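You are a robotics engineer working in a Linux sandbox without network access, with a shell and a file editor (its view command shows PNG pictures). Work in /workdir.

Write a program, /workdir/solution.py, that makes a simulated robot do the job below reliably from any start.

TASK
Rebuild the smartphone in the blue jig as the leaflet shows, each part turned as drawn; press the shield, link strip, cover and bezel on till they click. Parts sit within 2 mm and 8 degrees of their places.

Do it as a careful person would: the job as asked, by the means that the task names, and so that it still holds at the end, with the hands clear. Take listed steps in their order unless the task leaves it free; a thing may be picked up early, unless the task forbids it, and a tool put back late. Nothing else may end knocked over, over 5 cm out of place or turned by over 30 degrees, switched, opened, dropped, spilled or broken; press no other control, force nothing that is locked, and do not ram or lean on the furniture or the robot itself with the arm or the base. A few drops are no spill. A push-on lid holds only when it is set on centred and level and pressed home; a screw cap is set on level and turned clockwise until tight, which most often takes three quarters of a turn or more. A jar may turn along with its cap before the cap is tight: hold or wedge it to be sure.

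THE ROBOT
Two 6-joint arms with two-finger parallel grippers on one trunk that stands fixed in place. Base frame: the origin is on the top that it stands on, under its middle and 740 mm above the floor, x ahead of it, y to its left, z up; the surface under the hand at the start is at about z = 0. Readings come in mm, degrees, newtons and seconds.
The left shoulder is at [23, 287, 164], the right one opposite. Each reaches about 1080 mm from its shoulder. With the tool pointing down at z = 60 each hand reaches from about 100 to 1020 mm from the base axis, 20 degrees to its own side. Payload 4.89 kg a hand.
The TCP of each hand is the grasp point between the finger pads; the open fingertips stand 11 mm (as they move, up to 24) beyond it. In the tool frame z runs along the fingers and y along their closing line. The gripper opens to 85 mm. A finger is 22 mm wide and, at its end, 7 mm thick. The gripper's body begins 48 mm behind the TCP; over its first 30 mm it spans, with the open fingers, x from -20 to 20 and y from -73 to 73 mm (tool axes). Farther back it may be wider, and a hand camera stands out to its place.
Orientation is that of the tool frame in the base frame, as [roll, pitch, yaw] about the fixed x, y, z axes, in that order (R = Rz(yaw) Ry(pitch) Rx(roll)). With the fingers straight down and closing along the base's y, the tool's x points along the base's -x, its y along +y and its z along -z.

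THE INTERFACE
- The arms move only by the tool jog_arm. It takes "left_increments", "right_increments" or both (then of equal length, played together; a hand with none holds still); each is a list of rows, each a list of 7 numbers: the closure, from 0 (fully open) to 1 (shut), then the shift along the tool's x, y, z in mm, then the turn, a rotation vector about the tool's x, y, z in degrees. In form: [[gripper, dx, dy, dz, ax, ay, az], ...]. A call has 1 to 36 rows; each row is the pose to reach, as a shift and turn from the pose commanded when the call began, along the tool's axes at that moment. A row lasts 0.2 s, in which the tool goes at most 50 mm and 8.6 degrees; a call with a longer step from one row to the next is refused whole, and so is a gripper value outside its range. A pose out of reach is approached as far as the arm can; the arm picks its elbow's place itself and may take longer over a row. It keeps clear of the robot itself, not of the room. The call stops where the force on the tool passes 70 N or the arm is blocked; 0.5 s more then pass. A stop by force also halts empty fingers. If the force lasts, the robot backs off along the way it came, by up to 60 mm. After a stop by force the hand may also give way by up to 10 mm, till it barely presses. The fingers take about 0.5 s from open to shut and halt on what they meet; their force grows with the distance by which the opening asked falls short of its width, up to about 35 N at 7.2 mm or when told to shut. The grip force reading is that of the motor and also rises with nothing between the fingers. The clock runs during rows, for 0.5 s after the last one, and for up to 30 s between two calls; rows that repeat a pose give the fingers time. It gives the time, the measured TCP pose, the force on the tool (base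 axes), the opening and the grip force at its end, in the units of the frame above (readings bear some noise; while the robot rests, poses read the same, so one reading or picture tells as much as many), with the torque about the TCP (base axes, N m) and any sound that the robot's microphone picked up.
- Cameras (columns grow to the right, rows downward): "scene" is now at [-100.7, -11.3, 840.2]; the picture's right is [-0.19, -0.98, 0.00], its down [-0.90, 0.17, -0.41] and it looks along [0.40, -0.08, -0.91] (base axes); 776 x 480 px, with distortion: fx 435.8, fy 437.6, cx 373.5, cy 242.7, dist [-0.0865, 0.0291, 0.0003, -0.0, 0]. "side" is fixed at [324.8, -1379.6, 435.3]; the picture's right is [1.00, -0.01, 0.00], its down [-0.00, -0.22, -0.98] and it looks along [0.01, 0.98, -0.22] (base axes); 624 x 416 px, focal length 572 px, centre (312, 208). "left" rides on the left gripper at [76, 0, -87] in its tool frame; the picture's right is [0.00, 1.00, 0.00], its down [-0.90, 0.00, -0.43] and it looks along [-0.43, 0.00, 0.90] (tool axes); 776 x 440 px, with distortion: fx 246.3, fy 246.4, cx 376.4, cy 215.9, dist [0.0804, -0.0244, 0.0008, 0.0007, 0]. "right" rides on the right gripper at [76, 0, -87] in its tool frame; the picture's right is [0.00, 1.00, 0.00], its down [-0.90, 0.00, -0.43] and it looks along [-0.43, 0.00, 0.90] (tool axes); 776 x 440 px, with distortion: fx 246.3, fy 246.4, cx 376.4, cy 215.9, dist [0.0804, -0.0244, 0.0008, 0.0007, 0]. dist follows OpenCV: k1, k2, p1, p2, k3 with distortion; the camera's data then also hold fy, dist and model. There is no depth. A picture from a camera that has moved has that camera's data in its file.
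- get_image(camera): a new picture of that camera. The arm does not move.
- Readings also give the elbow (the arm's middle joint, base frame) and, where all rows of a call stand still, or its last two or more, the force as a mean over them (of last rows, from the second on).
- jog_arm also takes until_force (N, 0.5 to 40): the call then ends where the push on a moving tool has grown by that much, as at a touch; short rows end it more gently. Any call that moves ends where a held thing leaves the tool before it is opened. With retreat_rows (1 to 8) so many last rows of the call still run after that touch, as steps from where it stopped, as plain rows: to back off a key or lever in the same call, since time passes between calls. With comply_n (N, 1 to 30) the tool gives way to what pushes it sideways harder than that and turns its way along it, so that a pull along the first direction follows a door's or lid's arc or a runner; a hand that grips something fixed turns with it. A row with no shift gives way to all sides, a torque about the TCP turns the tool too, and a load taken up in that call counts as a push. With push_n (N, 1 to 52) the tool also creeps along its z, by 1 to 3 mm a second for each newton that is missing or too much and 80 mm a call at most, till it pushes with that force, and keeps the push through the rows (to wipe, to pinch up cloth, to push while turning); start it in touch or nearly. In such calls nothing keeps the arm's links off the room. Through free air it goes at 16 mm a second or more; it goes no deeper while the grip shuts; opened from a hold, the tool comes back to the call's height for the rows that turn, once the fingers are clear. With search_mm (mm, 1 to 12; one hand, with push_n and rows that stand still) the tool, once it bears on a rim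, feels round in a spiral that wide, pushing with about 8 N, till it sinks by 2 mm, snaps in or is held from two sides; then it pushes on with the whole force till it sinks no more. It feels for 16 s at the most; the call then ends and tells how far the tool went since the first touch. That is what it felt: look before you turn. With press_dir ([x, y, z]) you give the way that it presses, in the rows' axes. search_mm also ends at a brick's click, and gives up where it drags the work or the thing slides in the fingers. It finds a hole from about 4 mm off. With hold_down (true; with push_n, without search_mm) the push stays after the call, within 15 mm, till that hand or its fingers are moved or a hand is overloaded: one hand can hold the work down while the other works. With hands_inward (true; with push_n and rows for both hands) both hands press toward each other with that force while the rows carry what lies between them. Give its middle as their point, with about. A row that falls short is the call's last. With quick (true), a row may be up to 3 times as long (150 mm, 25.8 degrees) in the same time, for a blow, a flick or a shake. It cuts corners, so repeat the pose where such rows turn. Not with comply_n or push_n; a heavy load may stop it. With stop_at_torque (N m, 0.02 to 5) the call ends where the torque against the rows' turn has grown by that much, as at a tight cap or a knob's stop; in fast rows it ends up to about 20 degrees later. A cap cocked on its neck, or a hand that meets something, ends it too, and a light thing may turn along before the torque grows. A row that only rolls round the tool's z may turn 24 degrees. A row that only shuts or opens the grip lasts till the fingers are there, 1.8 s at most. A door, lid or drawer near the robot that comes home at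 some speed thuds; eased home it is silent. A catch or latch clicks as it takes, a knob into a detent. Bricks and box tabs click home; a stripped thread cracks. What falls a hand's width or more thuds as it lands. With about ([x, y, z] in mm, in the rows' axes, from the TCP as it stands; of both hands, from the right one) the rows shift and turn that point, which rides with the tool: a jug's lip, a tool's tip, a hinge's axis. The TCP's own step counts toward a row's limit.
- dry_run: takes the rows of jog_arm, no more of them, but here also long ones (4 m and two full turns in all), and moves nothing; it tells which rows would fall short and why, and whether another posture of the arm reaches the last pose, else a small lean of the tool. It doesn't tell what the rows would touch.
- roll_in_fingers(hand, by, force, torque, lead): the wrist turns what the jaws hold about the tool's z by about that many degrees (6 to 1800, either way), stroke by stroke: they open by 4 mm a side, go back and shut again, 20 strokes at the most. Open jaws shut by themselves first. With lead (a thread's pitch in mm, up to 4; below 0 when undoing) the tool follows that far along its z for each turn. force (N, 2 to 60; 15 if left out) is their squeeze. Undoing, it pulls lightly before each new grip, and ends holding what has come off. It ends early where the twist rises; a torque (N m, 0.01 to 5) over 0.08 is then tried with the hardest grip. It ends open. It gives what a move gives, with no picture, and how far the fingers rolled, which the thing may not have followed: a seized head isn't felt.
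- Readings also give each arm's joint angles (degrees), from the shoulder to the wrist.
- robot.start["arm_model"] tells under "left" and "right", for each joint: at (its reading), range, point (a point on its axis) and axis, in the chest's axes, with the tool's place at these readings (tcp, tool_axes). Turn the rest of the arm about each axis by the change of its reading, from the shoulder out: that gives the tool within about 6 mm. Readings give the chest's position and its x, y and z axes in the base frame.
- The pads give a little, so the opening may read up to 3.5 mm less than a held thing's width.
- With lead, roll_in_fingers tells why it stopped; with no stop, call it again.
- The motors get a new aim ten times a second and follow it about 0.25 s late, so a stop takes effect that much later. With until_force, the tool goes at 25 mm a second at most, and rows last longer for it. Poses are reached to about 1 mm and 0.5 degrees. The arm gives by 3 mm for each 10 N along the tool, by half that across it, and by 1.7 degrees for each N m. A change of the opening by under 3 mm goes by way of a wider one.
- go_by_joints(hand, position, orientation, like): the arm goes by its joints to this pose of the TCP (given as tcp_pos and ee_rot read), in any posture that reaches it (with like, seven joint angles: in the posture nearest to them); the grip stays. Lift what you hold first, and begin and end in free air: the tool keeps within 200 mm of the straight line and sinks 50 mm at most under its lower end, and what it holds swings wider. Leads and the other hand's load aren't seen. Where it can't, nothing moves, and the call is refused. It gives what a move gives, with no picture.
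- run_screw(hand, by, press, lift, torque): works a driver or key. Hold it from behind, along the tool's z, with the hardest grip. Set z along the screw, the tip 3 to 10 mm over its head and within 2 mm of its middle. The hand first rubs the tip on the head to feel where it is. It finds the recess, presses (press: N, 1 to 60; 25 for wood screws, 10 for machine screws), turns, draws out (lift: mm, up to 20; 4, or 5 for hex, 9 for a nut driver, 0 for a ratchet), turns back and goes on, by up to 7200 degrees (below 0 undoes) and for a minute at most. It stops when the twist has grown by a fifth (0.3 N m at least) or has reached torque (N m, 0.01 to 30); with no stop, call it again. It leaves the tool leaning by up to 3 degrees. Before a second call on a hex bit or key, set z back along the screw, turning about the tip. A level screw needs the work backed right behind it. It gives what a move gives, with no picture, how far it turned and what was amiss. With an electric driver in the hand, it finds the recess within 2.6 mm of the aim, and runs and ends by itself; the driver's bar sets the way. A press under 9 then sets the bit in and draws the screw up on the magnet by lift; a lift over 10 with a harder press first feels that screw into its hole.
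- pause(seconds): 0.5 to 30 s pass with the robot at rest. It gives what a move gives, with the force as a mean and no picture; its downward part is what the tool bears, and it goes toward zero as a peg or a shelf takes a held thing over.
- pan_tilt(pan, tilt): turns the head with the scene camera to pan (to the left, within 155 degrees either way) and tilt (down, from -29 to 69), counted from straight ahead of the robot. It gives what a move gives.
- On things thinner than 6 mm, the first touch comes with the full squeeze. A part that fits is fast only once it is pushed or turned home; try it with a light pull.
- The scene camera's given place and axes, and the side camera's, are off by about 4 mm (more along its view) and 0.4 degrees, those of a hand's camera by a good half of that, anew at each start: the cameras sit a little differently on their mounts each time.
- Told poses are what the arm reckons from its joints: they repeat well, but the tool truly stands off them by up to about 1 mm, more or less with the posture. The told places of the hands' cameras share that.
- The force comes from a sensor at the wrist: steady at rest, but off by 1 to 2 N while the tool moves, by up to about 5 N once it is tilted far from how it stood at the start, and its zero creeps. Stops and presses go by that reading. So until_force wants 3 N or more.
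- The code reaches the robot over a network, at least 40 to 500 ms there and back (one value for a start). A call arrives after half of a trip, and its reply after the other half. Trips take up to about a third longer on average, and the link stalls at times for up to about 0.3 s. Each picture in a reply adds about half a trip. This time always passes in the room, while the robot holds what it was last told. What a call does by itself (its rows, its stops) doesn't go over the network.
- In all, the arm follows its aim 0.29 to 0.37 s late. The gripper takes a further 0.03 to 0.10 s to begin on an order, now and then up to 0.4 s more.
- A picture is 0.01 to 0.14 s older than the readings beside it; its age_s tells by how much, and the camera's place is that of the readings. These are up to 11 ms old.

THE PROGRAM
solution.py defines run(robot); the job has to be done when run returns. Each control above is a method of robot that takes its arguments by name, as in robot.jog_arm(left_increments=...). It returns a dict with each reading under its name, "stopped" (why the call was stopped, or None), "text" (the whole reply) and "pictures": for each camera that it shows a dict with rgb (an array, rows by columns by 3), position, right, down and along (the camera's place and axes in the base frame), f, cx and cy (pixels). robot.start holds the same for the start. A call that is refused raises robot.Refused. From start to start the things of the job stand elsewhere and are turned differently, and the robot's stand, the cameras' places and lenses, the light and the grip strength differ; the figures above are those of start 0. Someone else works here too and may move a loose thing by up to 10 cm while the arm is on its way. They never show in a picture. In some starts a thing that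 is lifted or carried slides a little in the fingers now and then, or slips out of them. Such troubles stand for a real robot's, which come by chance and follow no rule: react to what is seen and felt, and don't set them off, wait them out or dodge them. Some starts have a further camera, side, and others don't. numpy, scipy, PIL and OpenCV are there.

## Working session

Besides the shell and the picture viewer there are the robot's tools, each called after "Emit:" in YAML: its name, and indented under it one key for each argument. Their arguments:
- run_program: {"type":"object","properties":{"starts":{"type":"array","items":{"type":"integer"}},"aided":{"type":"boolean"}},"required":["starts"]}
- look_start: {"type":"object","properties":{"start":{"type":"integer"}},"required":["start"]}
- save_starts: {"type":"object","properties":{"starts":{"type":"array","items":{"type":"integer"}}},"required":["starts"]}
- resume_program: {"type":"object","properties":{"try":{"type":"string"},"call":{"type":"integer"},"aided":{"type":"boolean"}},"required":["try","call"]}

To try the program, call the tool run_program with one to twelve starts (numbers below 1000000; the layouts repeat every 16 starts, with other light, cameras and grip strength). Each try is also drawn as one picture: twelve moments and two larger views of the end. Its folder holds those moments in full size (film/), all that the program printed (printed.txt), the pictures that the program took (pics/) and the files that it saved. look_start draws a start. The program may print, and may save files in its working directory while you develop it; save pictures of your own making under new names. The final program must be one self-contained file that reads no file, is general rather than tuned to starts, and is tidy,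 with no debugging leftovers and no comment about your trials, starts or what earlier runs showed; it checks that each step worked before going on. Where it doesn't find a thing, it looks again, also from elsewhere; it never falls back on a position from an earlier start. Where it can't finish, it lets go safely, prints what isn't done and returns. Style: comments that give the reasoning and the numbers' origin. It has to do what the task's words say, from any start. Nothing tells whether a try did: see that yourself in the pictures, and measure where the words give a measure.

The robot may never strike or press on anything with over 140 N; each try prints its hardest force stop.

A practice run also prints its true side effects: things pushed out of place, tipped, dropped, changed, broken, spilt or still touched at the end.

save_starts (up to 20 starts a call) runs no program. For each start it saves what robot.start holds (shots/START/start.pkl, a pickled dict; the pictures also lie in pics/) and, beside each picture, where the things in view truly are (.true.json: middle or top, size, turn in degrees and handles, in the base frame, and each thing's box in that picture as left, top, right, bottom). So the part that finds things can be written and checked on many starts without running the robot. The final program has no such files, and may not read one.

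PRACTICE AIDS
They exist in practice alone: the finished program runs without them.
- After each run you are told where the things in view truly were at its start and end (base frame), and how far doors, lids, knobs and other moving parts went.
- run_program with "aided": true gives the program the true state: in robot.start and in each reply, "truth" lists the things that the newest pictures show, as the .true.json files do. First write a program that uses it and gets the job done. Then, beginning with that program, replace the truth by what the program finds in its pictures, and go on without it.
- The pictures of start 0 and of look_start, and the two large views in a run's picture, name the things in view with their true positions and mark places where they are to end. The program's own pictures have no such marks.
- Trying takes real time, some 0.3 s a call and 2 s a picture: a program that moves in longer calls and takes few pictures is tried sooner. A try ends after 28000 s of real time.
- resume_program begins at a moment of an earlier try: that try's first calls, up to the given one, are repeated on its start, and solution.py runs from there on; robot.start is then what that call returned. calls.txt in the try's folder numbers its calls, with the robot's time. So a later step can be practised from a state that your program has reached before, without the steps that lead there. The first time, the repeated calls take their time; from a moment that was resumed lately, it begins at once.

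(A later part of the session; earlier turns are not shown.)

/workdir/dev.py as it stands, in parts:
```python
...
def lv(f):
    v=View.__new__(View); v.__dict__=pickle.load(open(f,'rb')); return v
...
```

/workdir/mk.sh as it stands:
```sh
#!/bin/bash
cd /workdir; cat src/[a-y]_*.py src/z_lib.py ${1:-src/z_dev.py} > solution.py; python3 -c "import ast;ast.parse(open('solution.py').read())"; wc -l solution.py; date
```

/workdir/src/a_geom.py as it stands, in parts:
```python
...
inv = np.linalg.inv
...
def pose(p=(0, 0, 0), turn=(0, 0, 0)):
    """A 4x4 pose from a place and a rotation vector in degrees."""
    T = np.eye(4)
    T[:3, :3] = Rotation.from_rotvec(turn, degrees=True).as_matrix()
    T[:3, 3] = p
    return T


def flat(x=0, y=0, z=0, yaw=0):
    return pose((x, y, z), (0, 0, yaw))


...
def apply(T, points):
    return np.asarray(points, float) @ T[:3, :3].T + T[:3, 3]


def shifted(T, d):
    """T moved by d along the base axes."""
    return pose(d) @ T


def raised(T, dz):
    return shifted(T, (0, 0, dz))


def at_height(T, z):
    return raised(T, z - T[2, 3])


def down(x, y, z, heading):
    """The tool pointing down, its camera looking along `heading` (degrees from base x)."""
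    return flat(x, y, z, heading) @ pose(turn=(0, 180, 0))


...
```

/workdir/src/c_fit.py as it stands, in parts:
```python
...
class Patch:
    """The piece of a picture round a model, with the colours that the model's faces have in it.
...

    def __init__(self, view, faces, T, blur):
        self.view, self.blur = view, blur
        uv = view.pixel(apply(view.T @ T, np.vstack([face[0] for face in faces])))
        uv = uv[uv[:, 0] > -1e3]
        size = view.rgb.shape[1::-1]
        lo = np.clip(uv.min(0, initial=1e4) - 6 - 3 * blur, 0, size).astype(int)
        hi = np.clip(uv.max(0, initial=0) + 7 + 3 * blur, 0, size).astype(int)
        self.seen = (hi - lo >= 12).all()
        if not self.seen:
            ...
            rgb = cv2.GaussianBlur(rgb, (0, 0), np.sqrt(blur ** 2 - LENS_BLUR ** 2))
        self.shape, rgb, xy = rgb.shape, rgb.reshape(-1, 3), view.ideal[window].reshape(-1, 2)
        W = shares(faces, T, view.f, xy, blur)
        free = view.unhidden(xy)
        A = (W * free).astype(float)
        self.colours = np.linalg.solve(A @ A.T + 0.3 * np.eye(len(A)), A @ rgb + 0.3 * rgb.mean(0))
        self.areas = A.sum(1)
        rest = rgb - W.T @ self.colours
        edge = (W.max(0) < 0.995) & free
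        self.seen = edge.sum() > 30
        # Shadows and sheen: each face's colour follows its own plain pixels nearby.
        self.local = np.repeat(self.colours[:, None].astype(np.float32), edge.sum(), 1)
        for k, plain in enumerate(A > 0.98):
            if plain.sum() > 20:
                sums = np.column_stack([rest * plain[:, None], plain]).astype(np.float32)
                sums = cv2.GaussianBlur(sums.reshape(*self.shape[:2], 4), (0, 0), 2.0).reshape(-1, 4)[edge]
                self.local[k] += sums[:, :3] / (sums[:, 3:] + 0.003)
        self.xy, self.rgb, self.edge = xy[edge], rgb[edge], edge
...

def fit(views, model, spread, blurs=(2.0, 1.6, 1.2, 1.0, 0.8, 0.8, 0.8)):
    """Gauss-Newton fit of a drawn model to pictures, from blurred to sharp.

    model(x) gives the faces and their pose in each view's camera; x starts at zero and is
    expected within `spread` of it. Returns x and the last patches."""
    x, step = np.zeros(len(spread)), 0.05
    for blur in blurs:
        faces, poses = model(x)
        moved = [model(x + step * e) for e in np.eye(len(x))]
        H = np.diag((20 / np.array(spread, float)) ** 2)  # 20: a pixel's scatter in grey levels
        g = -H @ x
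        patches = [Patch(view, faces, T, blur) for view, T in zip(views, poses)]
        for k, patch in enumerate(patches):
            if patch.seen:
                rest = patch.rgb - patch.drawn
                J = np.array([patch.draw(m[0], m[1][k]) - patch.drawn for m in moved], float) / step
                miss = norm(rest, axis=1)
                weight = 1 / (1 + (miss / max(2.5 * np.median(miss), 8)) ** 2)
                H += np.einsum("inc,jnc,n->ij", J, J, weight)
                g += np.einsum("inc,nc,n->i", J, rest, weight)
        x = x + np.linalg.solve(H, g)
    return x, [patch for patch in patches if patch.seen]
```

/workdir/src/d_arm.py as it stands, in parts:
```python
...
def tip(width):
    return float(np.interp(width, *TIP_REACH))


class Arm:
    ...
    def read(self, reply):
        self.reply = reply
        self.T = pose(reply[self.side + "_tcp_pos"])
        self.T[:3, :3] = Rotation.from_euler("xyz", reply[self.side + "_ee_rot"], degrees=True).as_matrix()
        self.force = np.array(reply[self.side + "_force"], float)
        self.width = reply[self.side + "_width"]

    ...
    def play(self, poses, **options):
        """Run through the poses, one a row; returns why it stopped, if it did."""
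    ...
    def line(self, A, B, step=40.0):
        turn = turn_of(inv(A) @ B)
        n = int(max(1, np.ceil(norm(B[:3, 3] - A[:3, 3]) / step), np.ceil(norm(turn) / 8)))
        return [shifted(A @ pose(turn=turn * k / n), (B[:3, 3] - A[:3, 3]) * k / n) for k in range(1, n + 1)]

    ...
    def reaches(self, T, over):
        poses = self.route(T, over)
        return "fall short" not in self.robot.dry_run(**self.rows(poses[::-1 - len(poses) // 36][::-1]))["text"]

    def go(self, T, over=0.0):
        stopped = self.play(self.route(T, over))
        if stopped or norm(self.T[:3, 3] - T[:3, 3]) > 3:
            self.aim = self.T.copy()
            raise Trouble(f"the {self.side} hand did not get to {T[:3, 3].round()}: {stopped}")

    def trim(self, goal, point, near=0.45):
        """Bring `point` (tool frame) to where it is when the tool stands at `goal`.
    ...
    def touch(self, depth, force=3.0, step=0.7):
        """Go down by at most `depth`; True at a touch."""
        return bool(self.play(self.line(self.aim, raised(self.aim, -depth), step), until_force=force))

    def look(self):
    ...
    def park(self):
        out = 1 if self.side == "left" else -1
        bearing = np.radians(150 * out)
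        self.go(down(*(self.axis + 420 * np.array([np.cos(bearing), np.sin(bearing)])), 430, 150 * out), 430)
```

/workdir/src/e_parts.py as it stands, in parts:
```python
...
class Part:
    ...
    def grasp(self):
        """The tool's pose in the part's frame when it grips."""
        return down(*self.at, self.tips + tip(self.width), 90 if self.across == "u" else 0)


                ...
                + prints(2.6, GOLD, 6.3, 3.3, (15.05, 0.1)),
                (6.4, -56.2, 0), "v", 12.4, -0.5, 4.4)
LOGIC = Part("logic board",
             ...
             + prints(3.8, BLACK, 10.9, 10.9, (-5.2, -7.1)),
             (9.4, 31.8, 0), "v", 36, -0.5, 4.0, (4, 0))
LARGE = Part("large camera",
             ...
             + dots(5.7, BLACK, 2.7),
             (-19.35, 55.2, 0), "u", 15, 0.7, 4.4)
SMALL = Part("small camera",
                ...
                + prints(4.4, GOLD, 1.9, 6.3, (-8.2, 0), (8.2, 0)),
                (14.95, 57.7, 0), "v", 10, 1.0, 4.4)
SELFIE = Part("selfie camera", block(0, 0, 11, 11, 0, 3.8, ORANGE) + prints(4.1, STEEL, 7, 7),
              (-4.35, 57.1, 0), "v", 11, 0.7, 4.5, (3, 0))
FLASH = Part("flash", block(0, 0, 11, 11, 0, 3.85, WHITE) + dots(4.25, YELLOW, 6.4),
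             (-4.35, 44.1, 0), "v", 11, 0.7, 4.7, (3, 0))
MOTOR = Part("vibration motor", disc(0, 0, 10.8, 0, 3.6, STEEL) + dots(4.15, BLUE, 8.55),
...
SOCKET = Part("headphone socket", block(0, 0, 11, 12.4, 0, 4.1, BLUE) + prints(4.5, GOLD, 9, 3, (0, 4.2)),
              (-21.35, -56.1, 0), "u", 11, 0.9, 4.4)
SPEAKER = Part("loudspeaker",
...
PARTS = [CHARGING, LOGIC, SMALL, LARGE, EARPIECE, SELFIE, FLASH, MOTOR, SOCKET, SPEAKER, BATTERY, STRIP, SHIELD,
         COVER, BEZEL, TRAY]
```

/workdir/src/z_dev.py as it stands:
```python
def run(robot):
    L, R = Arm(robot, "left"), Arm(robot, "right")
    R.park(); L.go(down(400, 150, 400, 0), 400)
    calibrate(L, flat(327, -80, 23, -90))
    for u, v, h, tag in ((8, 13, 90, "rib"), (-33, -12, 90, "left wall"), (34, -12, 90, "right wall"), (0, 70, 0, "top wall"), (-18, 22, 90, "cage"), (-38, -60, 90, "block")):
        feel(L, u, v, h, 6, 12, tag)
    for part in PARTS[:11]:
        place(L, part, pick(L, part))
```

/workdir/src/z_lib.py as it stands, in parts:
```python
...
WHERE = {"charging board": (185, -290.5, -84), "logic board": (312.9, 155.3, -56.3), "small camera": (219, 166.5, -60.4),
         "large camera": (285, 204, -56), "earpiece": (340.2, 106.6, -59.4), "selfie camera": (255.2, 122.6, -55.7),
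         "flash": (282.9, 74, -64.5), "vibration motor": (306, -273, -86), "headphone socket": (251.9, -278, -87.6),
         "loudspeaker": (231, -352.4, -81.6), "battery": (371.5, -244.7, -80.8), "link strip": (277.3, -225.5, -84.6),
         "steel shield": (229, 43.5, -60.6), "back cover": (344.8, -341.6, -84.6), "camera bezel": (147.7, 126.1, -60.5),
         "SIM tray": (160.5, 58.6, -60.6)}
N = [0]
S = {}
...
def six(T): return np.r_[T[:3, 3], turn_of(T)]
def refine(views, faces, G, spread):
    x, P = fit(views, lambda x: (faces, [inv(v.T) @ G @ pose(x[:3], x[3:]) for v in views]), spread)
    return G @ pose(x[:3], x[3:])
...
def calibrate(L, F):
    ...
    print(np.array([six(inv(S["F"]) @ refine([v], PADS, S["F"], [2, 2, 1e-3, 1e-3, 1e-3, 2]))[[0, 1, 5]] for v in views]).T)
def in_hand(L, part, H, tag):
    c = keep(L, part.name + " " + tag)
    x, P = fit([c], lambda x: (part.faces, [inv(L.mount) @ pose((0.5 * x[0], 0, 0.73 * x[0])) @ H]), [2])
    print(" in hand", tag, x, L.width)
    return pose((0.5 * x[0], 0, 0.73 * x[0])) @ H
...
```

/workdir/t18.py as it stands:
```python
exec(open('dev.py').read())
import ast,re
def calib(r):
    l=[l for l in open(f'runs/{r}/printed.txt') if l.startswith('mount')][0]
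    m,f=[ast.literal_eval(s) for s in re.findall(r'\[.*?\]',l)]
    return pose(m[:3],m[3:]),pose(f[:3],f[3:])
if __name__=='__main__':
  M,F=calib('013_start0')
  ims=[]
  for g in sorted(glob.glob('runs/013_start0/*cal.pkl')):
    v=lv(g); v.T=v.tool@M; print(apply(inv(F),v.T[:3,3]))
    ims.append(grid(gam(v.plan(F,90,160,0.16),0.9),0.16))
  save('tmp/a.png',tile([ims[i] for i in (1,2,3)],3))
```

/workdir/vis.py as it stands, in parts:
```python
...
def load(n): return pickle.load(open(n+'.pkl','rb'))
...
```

View /workdir/tmp/a.png

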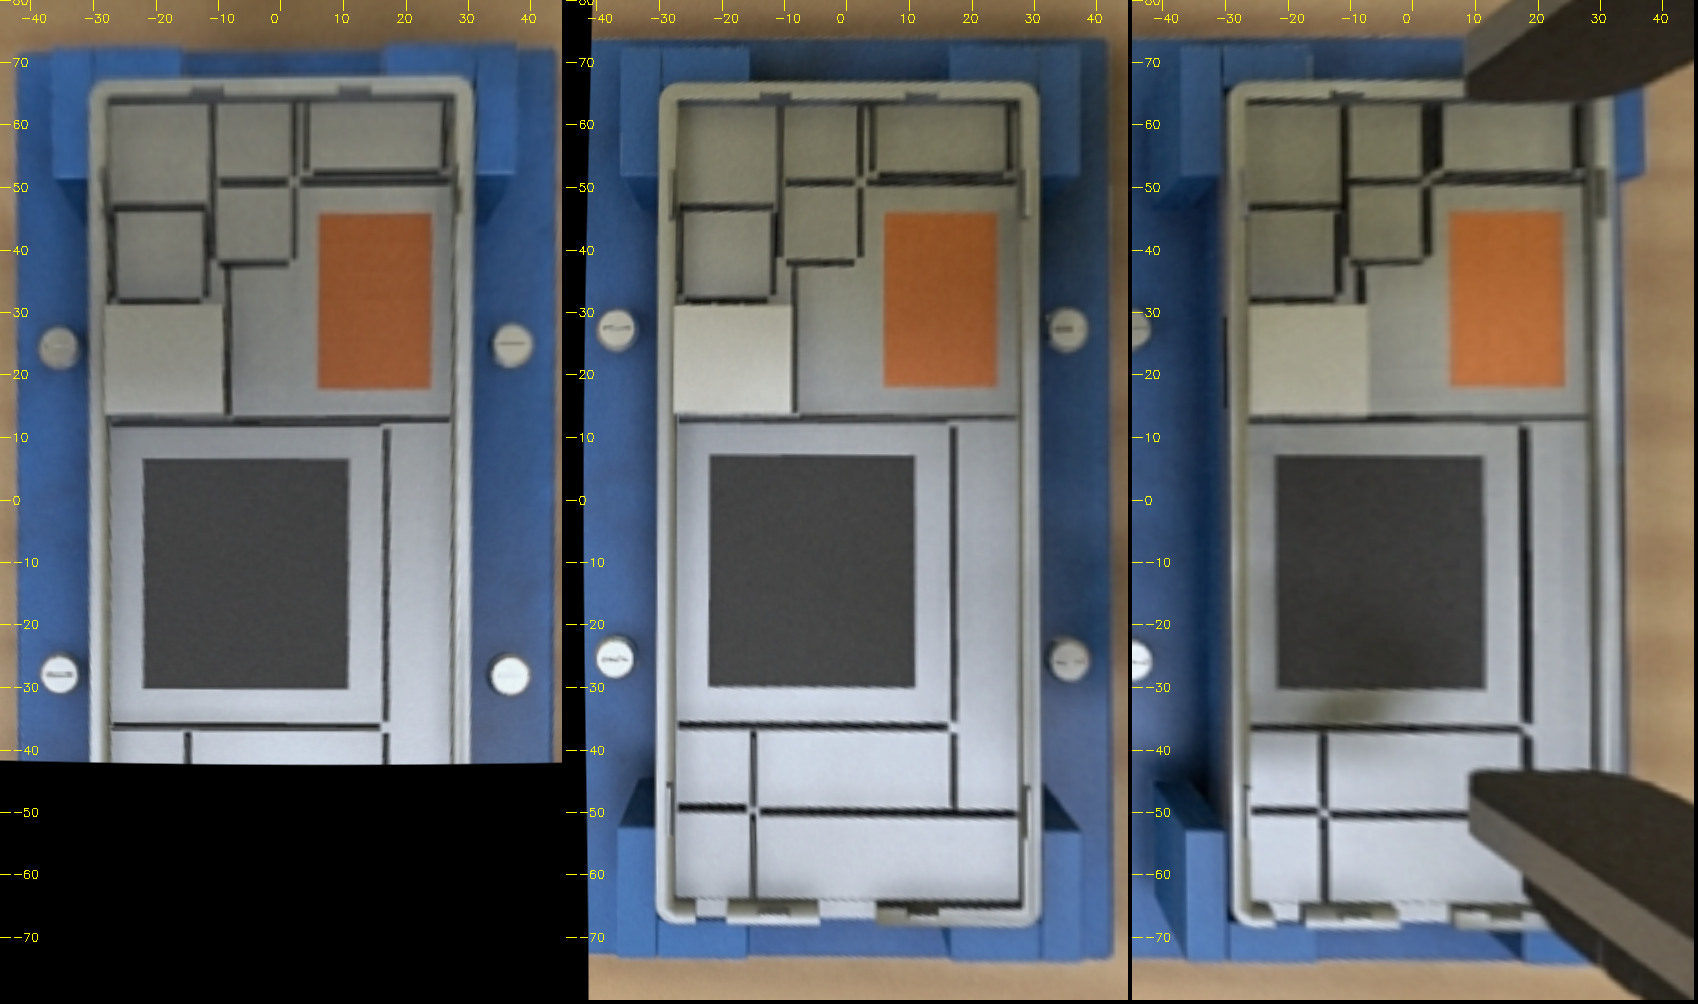

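```bash
cd /workdir; python3 - <<'E'
s=open('src/c_fit.py').read()
s=s.replace('def __init__(self, view, faces, T, blur):','def __init__(self, view, faces, T, blur, inner=False):')
s=s.replace('''        edge = (W.max(0) < 0.995) & free
''','''        edge = (W.max(0) < 0.995) & free & (W[0] < (0.05 if inner else 2))
''')
s=s.replace('def fit(views, model, spread, blurs=(2.0, 1.6, 1.2, 1.0, 0.8, 0.8, 0.8)):','def fit(views, model, spread, blurs=(2.0, 1.6, 1.2, 1.0, 0.8, 0.8, 0.8), inner=False):')
s=s.replace('Patch(view, faces, T, blur) for','Patch(view, faces, T, blur, inner and blur < 1.3) for')
open('src/c_fit.py','w').write(s)
E
cat > t19.py <<'E'
exec(open('t18.py').read().split('if __name__')[0])
for p in PARTS[:11]:
  for r in ('013_start0','013_start16','013_start48'):
    M,F=calib(r); n=p.name.replace(' ','_')
    vs=[lv(glob.glob(f'runs/{r}/*{n}_{t}.pkl')[0]) for t in 'ef']
    out=[]
    for inner in (0,1):
        G,P=refine(vs,p.faces,F@p.seat,[2,2,2,.01,.01,5],inner=inner)
        out.append(six(inv(F@p.seat)@G)[[0,1,2,5]])
    print(f'{p.name:18s}{r[9:]:3s}',*out)
E
python3 t19.py
```

```text
charging board    0   [-0.21  0.23 -0.97 -0.25] [ 0.37  0.05 -2.47 -1.16]
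charging board    16  [-0.03  0.31  0.88  0.32] [-0.05  0.19  0.81  0.96]
charging board    48  [-0.04  0.07 -1.56 -0.11] [ 0.79  0.01 -4.02 -1.67]
logic board       0   [0.58 0.51 0.4  0.38] [0.51 0.54 0.28 0.62]
logic board       16  [-0.12  0.38  0.13  0.21] [-0.17  0.38 -0.08  0.37]
logic board       48  [ 0.95  0.49 -0.37  0.22] [ 0.9   0.52 -0.51  0.51]
small camera      0   [-1.39  0.06 -0.16  0.2 ] [ 0.06 -0.38  0.45  0.1 ]
small camera      16  [-0.83 -0.18 -0.27  0.43] [-0.85 -0.24  0.13  0.45]
small camera      48  [-0.65 -1.35  2.99  0.41] [ 0.06 -0.73  1.31  0.52]
large camera      0   [-0.02 -0.34  1.12 -0.67] [-0.04 -0.3   0.96  0.19]
large camera      16  [-0.35 -0.04  0.11  1.14] [-0.35  0.03 -0.08  0.83]
large camera      48  [ 0.53  0.35 -0.37  0.85] [ 0.54  0.42 -0.61  0.49]
earpiece          0   [-0.19 -0.15  0.09 -0.76] [-0.17 -0.18 -0.05 -0.77]
earpiece          16  [-0.95  0.07  0.23  1.38] [-0.93  0.05  0.09  1.54]
earpiece          48  [ 0.11 -0.02 -0.04 -0.72] [ 0.11 -0.05 -0.1  -0.58]
selfie camera     0   [ 0.37  0.57  0.74 -0.15] [ 0.36  0.61  0.53 -0.2 ]
selfie camera     16  [-0.41  0.25  0.53  0.8 ] [-0.4   0.26  0.4   0.37]
selfie camera     48  [-0.35 -0.22  1.42 -0.42] [-0.37 -0.22  1.57 -0.04]
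flash             0   [-0.29 -0.02  0.64 -0.08] [-0.33  0.    0.47  0.64]
flash             16  [-0.16 -0.25  0.55  0.83] [-0.11 -0.21  0.32  0.53]
flash             48  [ 0.17  0.01  0.43 -0.37] [ 0.19  0.08 -0.   -0.14]
vibration motor   0   [-0.02 -1.05  0.23  0.55] [-0.1  -0.94  0.02  1.77]
vibration motor   16  [-0.61 -0.34 -0.39  0.49] [-0.74 -0.22 -0.67 -0.55]
vibration motor   48  [ 0.15 -0.35 -0.89  0.34] [ 0.06 -0.23 -1.23  0.72]
headphone socket  0   [ 0.25 -0.4   1.97 -0.18] [ 0.21 -0.36  1.75 -0.58]
headphone socket  16  [ 0.12 -0.32  0.04 -0.  ] [ 0.21 -0.41 -0.    0.07]
headphone socket  48  [ 1.3  -0.2   0.37  0.3 ] [ 1.24 -0.26  0.3  -0.07]
loudspeaker       0   [-0.27 -0.9   0.87  0.09] [-0.29 -0.86  0.78  0.17]
loudspeaker       16  [ 0.16 -0.93 -0.89 -0.07] [ 0.01 -1.04 -2.55 -0.76]
loudspeaker       48  [ 0.49 -0.8   0.46 -0.23] [ 0.48 -0.7   0.64 -0.02]
battery           0   [ 0.12 -1.28  3.   -0.  ] [-0.26 -0.7   0.84 -0.14]
battery           16  [ 0.07 -0.6   4.76  0.15] [0.26 0.1  0.92 0.41]
battery           48  [ 0.09 -0.66  0.62 -0.5 ] [ 0.32 -0.35 -0.39 -0.29]
```

```bash
cd /workdir; python3 -c "
import json
d=json.load(open('shots/0/pics/000_scene.true.json'))
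print({k:v for k,v in d.items() if k!='things'})
for t in d['things']: print(t)
" | cut -c1-260; python3 - <<'E'
import pickle,numpy as np
d=pickle.load(open('/workdir/tmp/layouts.pkl','rb')); print(type(d)); 
try:
    for k in list(d)[:16]: print(k if not isinstance(k,(dict,tuple,list)) else '', str(d[k] if isinstance(d,dict) else k)[:200])
except Exception as e: print(e)
E
```

```text
{'time_s': 0.0}
{'name': 'large camera', 'centre': [285.0, 204.0, 16.0], 'size': [15.0, 15.0, 6.0], 'yaw': -56.0, 'tilt': 0, 'foot_top_z': [13.0, 19.0], 'box': [227, 251, 238, 261]}
{'name': 'small camera', 'centre': [219.0, 167.0, 16.0], 'size': [13.0, 13.0, 6.0], 'yaw': -60.0, 'tilt': 0, 'foot_top_z': [13.0, 19.0], 'box': [249, 278, 258, 287]}
{'name': 'selfie camera', 'centre': [255.0, 123.0, 15.0], 'size': [11.0, 11.0, 4.0], 'yaw': -56.0, 'tilt': 0, 'foot_top_z': [13.0, 17.0], 'box': [269, 258, 277, 266]}
{'name': 'flash module', 'centre': [283.0, 74.0, 15.0], 'size': [11.0, 11.0, 4.0], 'yaw': -65.0, 'tilt': 0, 'foot_top_z': [13.0, 17.0], 'box': [291, 242, 299, 249]}
{'name': 'earpiece', 'centre': [340.0, 107.0, 15.0], 'size': [20.0, 10.0, 4.0], 'yaw': -59.0, 'tilt': 0, 'foot_top_z': [13.0, 17.0], 'box': [272, 219, 282, 228]}
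{'name': 'loudspeaker', 'centre': [231.0, -352.0, 15.0], 'size': [30.0, 12.0, 5.0], 'yaw': -82.0, 'tilt': 0, 'foot_top_z': [13.0, 18.0]}
{'name': 'headphone socket', 'centre': [252.0, -278.0, 15.0], 'size': [11.0, 13.0, 5.0], 'yaw': -88.0, 'tilt': 0, 'foot_top_z': [13.0, 18.0], 'box': [461, 227, 468, 234]}
{'name': 'flat battery', 'centre': [372.0, -245.0, 15.0], 'size': [43.0, 47.0, 4.0], 'yaw': -81.0, 'tilt': 0, 'foot_top_z': [13.0, 17.0], 'box': [422, 174, 448, 197]}
{'name': 'charging board', 'centre': [185.0, -291.0, 15.0], 'size': [41.0, 12.0, 4.0], 'yaw': -84.0, 'tilt': 0, 'foot_top_z': [13.0, 17.0]}
{'name': 'logic board', 'centre': [313.0, 155.0, 15.0], 'size': [34.0, 36.0, 4.0], 'yaw': -56.0, 'tilt': 0, 'foot_top_z': [13.0, 17.0], 'box': [247, 229, 267, 251]}
{'name': 'sim tray', 'centre': [161.0, 58.0, 14.0], 'size': [22.0, 16.0, 3.0], 'yaw': -60.0, 'tilt': 0, 'foot_top_z': [12.0, 16.0], 'box': [304, 296, 317, 308]}
{'name': 'steel shield', 'centre': [229.0, 43.0, 14.0], 'size': [22.0, 18.0, 3.0], 'yaw': -60.0, 'tilt': 0, 'foot_top_z': [13.0, 16.0], 'box': [306, 261, 321, 274]}
{'name': 'link strip', 'centre': [278.0, -226.0, 14.0], 'size': [8.0, 82.0, 2.0], 'yaw': -85.0, 'tilt': 0, 'foot_top_z': [13.0, 15.0], 'box': [429, 207, 446, 242]}
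{'name': 'back cover', 'centre': [345.0, -342.0, 15.0], 'size': [60.0, 132.0, 4.0], 'yaw': -85.0, 'tilt': 0, 'foot_top_z': [13.0, 17.0], 'box': [457, 161, 504, 218]}
{'name': 'camera bezel', 'centre': [148.0, 126.0, 15.0], 'size': [30.0, 32.0, 4.0], 'yaw': -60.0, 'tilt': 0, 'foot_top_z': [13.0, 17.0], 'box': [266, 303, 288, 324]}
{'name': 'smartphone leaflet', 'centre': [589.0, -69.0, 133.0], 'size': [420.0, 193.0, 265.0], 'yaw': -100.0, 'tilt': 0, 'foot_top_z': [0.0, 265.0], 'box': [227, 13, 443, 157]}
<class 'dict'>
0 {'large camera': (285.0, 204.0, -56.0), 'small camera': (219.0, 167.0, -60.0), 'selfie camera': (255.0, 123.0, -56.0), 'flash module': (283.0, 74.0, -65.0), 'earpiece': (340.0, 107.0, -59.0), 'loudspe
1 {'large camera': (373.0, 182.0, -89.0), 'small camera': (297.0, 186.0, -93.0), 'selfie camera': (304.0, 130.0, -88.0), 'flash module': (301.0, 74.0, -97.0), 'earpiece': (366.0, 70.0, -92.0), 'vibratio
2 {'large camera': (287.0, 188.0, -86.0), 'small camera': (211.0, 188.0, -90.0), 'selfie camera': (221.0, 132.0, -85.0), 'flash module': (221.0, 76.0, -94.0), 'earpiece': (287.0, 76.0, -89.0), 'vibratio
3 {'large camera': (346.0, 138.0, -99.0), 'small camera': (272.0, 155.0, -103.0), 'selfie camera': (269.0, 99.0, -98.0), 'flash module': (256.0, 44.0, -107.0), 'earpiece': (320.0, 29.0, -102.0), 'vibrat
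4 {'large camera': (277.0, 226.0, -83.0), 'small camera': (201.0, 223.0, -87.0), 'selfie camera': (214.0, 167.0, -83.0), 'flash module': (216.0, 111.0, -92.0), 'earpiece': (282.0, 114.0, -87.0), 'loudsp
5 {'large camera': (389.0, 172.0, -84.0), 'small camera': (313.0, 169.0, -88.0), 'selfie camera': (325.0, 114.0, -83.0), 'flash module': (327.0, 58.0, -92.0), 'earpiece': (393.0, 60.0, -87.0), 'vibratio
6 {'large camera': (432.0, 160.0, -86.0), 'small camera': (356.0, 160.0, -90.0), 'selfie camera': (366.0, 104.0, -85.0), 'flash module': (366.0, 48.0, -94.0), 'earpiece': (432.0, 48.0, -89.0), 'vibratio
7 {'large camera': (293.0, 185.0, -60.0), 'small camera': (225.0, 152.0, -64.0), 'selfie camera': (258.0, 106.0, -60.0), 'flash module': (282.0, 56.0, -69.0), 'earpiece': (342.0, 84.0, -63.0), 'loudspea
8 {'large camera': (326.0, 237.0, -62.0), 'small camera': (256.0, 207.0, -67.0), 'selfie camera': (287.0, 160.0, -62.0), 'flash module': (309.0, 108.0, -71.0), 'earpiece': (370.0, 134.0, -66.0), 'loudsp
9 {'large camera': (391.0, 175.0, -87.0), 'small camera': (315.0, 176.0, -91.0), 'selfie camera': (324.0, 120.0, -86.0), 'flash module': (322.0, 64.0, -95.0), 'earpiece': (388.0, 63.0, -90.0), 'loudspea
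10 {'large camera': (336.0, 206.0, -82.0), 'small camera': (260.0, 201.0, -86.0), 'selfie camera': (274.0, 146.0, -81.0), 'flash module': (278.0, 90.0, -90.0), 'earpiece': (344.0, 95.0, -85.0), 'vibratio
11 {'large camera': (353.0, 223.0, -93.0), 'small camera': (278.0, 233.0, -97.0), 'selfie camera': (280.0, 176.0, -93.0), 'flash module': (273.0, 121.0, -102.0), 'earpiece': (339.0, 112.0, -96.0), 'louds
12 {'large camera': (376.0, 189.0, -78.0), 'small camera': (301.0, 180.0, -83.0), 'selfie camera': (318.0, 126.0, -78.0), 'flash module': (325.0, 70.0, -87.0), 'earpiece': (390.0, 78.0, -82.0), 'loudspea
13 {'large camera': (335.0, 176.0, -78.0), 'small camera': (260.0, 165.0, -82.0), 'selfie camera': (277.0, 111.0, -78.0), 'flash module': (285.0, 56.0, -87.0), 'earpiece': (350.0, 65.0, -81.0), 'vibratio
14 {'large camera': (384.0, 166.0, -91.0), 'small camera': (309.0, 173.0, -96.0), 'selfie camera': (313.0, 117.0, -91.0), 'flash module': (307.0, 61.0, -100.0), 'earpiece': (373.0, 54.0, -95.0), 'vibrati
15 {'large camera': (384.0, 200.0, -101.0), 'small camera': (310.0, 220.0, -105.0), 'selfie camera': (305.0, 164.0, -101.0), 'flash module': (291.0, 110.0, -109.0), 'earpiece': (354.0, 92.0, -104.0), 'lo
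```

```bash
cd /workdir; python3 - <<'E'
s=open('src/e_parts.py').read()
s=s.replace('"v", 12.4, -0.5, 4.4)','"v", 12.4, -1.2, 3.9)').replace('"v", 36, -0.5, 4.0, (4, 0))','"v", 36, -1.2, 3.0, (4, 0))')
s=s.replace(', 0.7, 4.4',', 0.3, 4.4').replace(', 1.0, 4.4',', 0.6, 4.4').replace(', 0.9, 4.4',', 0.5, 4.4').replace(', 0.7, 4.5',', 0.3, 4.5').replace(', 0.7, 4.7',', 0.3, 4.7')
open('src/e_parts.py','w').write(s)
s=open('src/z_lib.py').read()
s=s[:s.index('def in_hand')]
s+='''
TRUE = {"flash": "flash module", "battery": "flat battery", "SIM tray": "sim tray"}
def truth(robot, part):
    r = robot.get_image(camera="left")
    for t in r.get("truth", []):
        if t["name"] == TRUE.get(part.name, part.name): return t["centre"], t["yaw"], "TILT", t["tilt"]
def keep(arm, tag):
    rep = arm.robot.get_image
    got = {}
    class Spy:
        def get_image(self, camera): got["r"] = rep(camera=camera); return got["r"]
    robot, arm.robot = arm.robot, Spy()
    v = arm.look(); arm.robot = robot; N[0] += 1
    tr = got["r"].get("truth", [])
    tr = tr.get("things", []) if isinstance(tr, dict) else tr
    v.truth = {t["name"]: t for t in tr}
    pickle.dump(v.__dict__, open(f"{N[0]:03d}_{tag.replace(' ', '_')}.pkl", "wb"))
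    return v
def tr(v, part):
    t = v.truth.get(TRUE.get(part.name, part.name))
    return t and (t["centre"], t["yaw"], "TILT", t["tilt"])
def refine(views, faces, G, spread, **k):
    x, P = fit(views, lambda x: (faces, [inv(v.T) @ G @ pose(x[:3], x[3:]) for v in views]), spread, **k)
    return G @ pose(x[:3], x[3:])
def in_hand(L, part, H, tag):
    c = keep(L, part.name + " " + tag)
    x, P = fit([c], lambda x: (part.faces, [inv(L.mount) @ pose((0, x[1], x[0])) @ H]), [2, 1], inner=True)
    print(" in hand", tag, x, L.width)
    return x
def pick(L, part, G=None, squeeze=2.5):
    if G is None:
        x, y, yaw = WHERE[part.name]; G = flat(x, y, 13.1, yaw)
    T = raised(G @ part.grasp(), 10)
    L.grip = max(0, 1 - (part.width + 22) / 85)
    A = next(A for A in (raised(T, 4) @ pose(turn=(0, 0, t)) @ pose((-70, 0, 0)) for t in (0, -90, 90)) if L.reaches(A, 65))
    L.go(A, 65); a = keep(L, part.name + " a")
    G = refine([a], part.faces, G, [3, 3, .001, .001, .001, 3]); print(part.name, "at", six(G))
    T = G @ part.grasp()
    L.grip = max(0, 1 - (part.width + 6) / 85)
    L.go(T, T[2, 3] + 12)
    L.grip = 1 - (part.width - squeeze) / 85; L.play([L.aim] * 3)
    H = inv(L.T) @ G; nominal = inv(part.grasp())
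    print(" grip", L.width, L.reply["left_gripper_force"], L.force, "off", (H - nominal)[:3, 3])
    H[1, 3], H[:3, :3] = nominal[1, 3], nominal[:3, :3]
    in_hand(L, part, H, "b")
    L.go(raised(L.aim, 8))
    in_hand(L, part, H, "c")
    return H
def place(L, part, H, seat=None):
    F = S["F"]
    seat = F @ (part.seat if seat is None else seat)
    T = at_height(seat @ inv(H), F[2, 3] + part.clear + tip(part.width))
    L.go(raised(T, 5), 65)
    in_hand(L, part, H, "d")
    L.go(T); print(" trim", L.trim(T, H[:3, 3], 0.6), "force", L.force, "at", six(inv(F @ part.seat) @ L.T @ H))
    L.grip = 1 - (part.width + 3) / 85; L.play([L.aim] * 2); print(" sound", L.reply.get("sound"))
    L.play(L.line(L.aim, raised(L.aim, 10)))
def check(L, part, tag):
    F = S["F"]; u, v = part.seat[:2, 3]
    L.grip = 1; views = []
    for s in (-1, 1):
        L.go(F @ down(u + 110 * s, min(v + 30, 60), 42, 90), F[2, 3] + 42); views.append(keep(L, part.name + " " + tag + "lr"[s > 0]))
    G = refine(views, part.faces, F @ part.seat, [2, 2, 2, 4, 4, 5], inner=True)
    print(" seated", tag, six(inv(F @ part.seat) @ G), tr(views[0], part))
    return G
CORNER = np.array([-11, 7, 23.9])
def corner_pose(u, v, z):
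    T = S["F"] @ down(0, 0, 0, 90) @ pose(turn=(12, 12, 0))
    return shifted(T, apply(S["F"], (u, v, z)) - apply(T, CORNER))
def wiggle(L, u, v, r=1.5, n=4.0):
    F = S["F"]; L.grip = 1
    L.go(corner_pose(u, v, 8.5) if False else raised(corner_pose(u, v, 8.5) @ pose(turn=(-12, -12, 0)), 8), F[2, 3] + 42)
    L.play(L.line(L.aim, corner_pose(u, v, 8.5)) + [corner_pose(u, v, 8.5)] * 2)
    hit = L.touch(9); z0 = apply(inv(F) @ L.T, CORNER); f0 = L.force
    A = L.aim
    ring = [shifted(A, (r * np.cos(t), r * np.sin(t), 0)) for t in np.radians(np.arange(0, 451, 45))]
    why = L.play([A] * 2 + ring + [A] * 2, push_n=n, press_dir=[float(c) for c in -A[2, :3]])
    print(" wiggle", hit, z0, f0, "->", apply(inv(F) @ L.T, CORNER), L.force, why, L.reply.get("sound"))
    L.aim = L.T.copy()
    B = at_height(F @ down(u, v, 0, 90), F[2, 3] + 42)
    L.play(L.line(L.aim, raised(L.aim, 8)) + L.line(raised(L.aim, 8), B))
'''
open('src/z_lib.py','w').write(s)
open('src/z_dev.py','w').write('''

def run(robot):
    rng = np.random.default_rng(int(robot.start["pictures"]["left"]["rgb"].sum()))
    L, R = Arm(robot, "left"), Arm(robot, "right")
    R.park(); L.go(down(400, 150, 400, 0), 400)
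    calibrate(L, flat(327, -80, 23, -90))
    for part in PARTS[:11]:
        a = rng.uniform(0, 6.3); r = rng.choice([0, 1.0, 1.5])
        err = flat(r * np.cos(a), r * np.sin(a), 0, rng.choice([0, 0, -3, 3]))
        place(L, part, pick(L, part), part.seat @ err)
        check(L, part, "e")
        wiggle(L, *part.seat[:2, 3])
        check(L, part, "f")
''')
E
python3 - <<'E'
import numpy as np
exec(open('/workdir/src/a_geom.py').read())
T=down(0,0,0,90)@pose(turn=(12,12,0))
for c in ([-11,7,23.9],[11,7,23.9],[-11,-7,23.9],[11,-7,23.9]): print(c,apply(T,c))
E
./mk.sh
```

```text
[-11, 7, 23.9] [ -1.67535904   5.67535904 -26.57430097]
[11, 7, 23.9] [ -2.15435576 -15.84564424 -22.03370849]
[-11, -7, 23.9] [ 12.01982486   5.98017514 -23.68483303]
[11, -7, 23.9] [ 11.54082814 -15.54082814 -19.14424056]
563 solution.py
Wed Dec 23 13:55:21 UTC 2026
```

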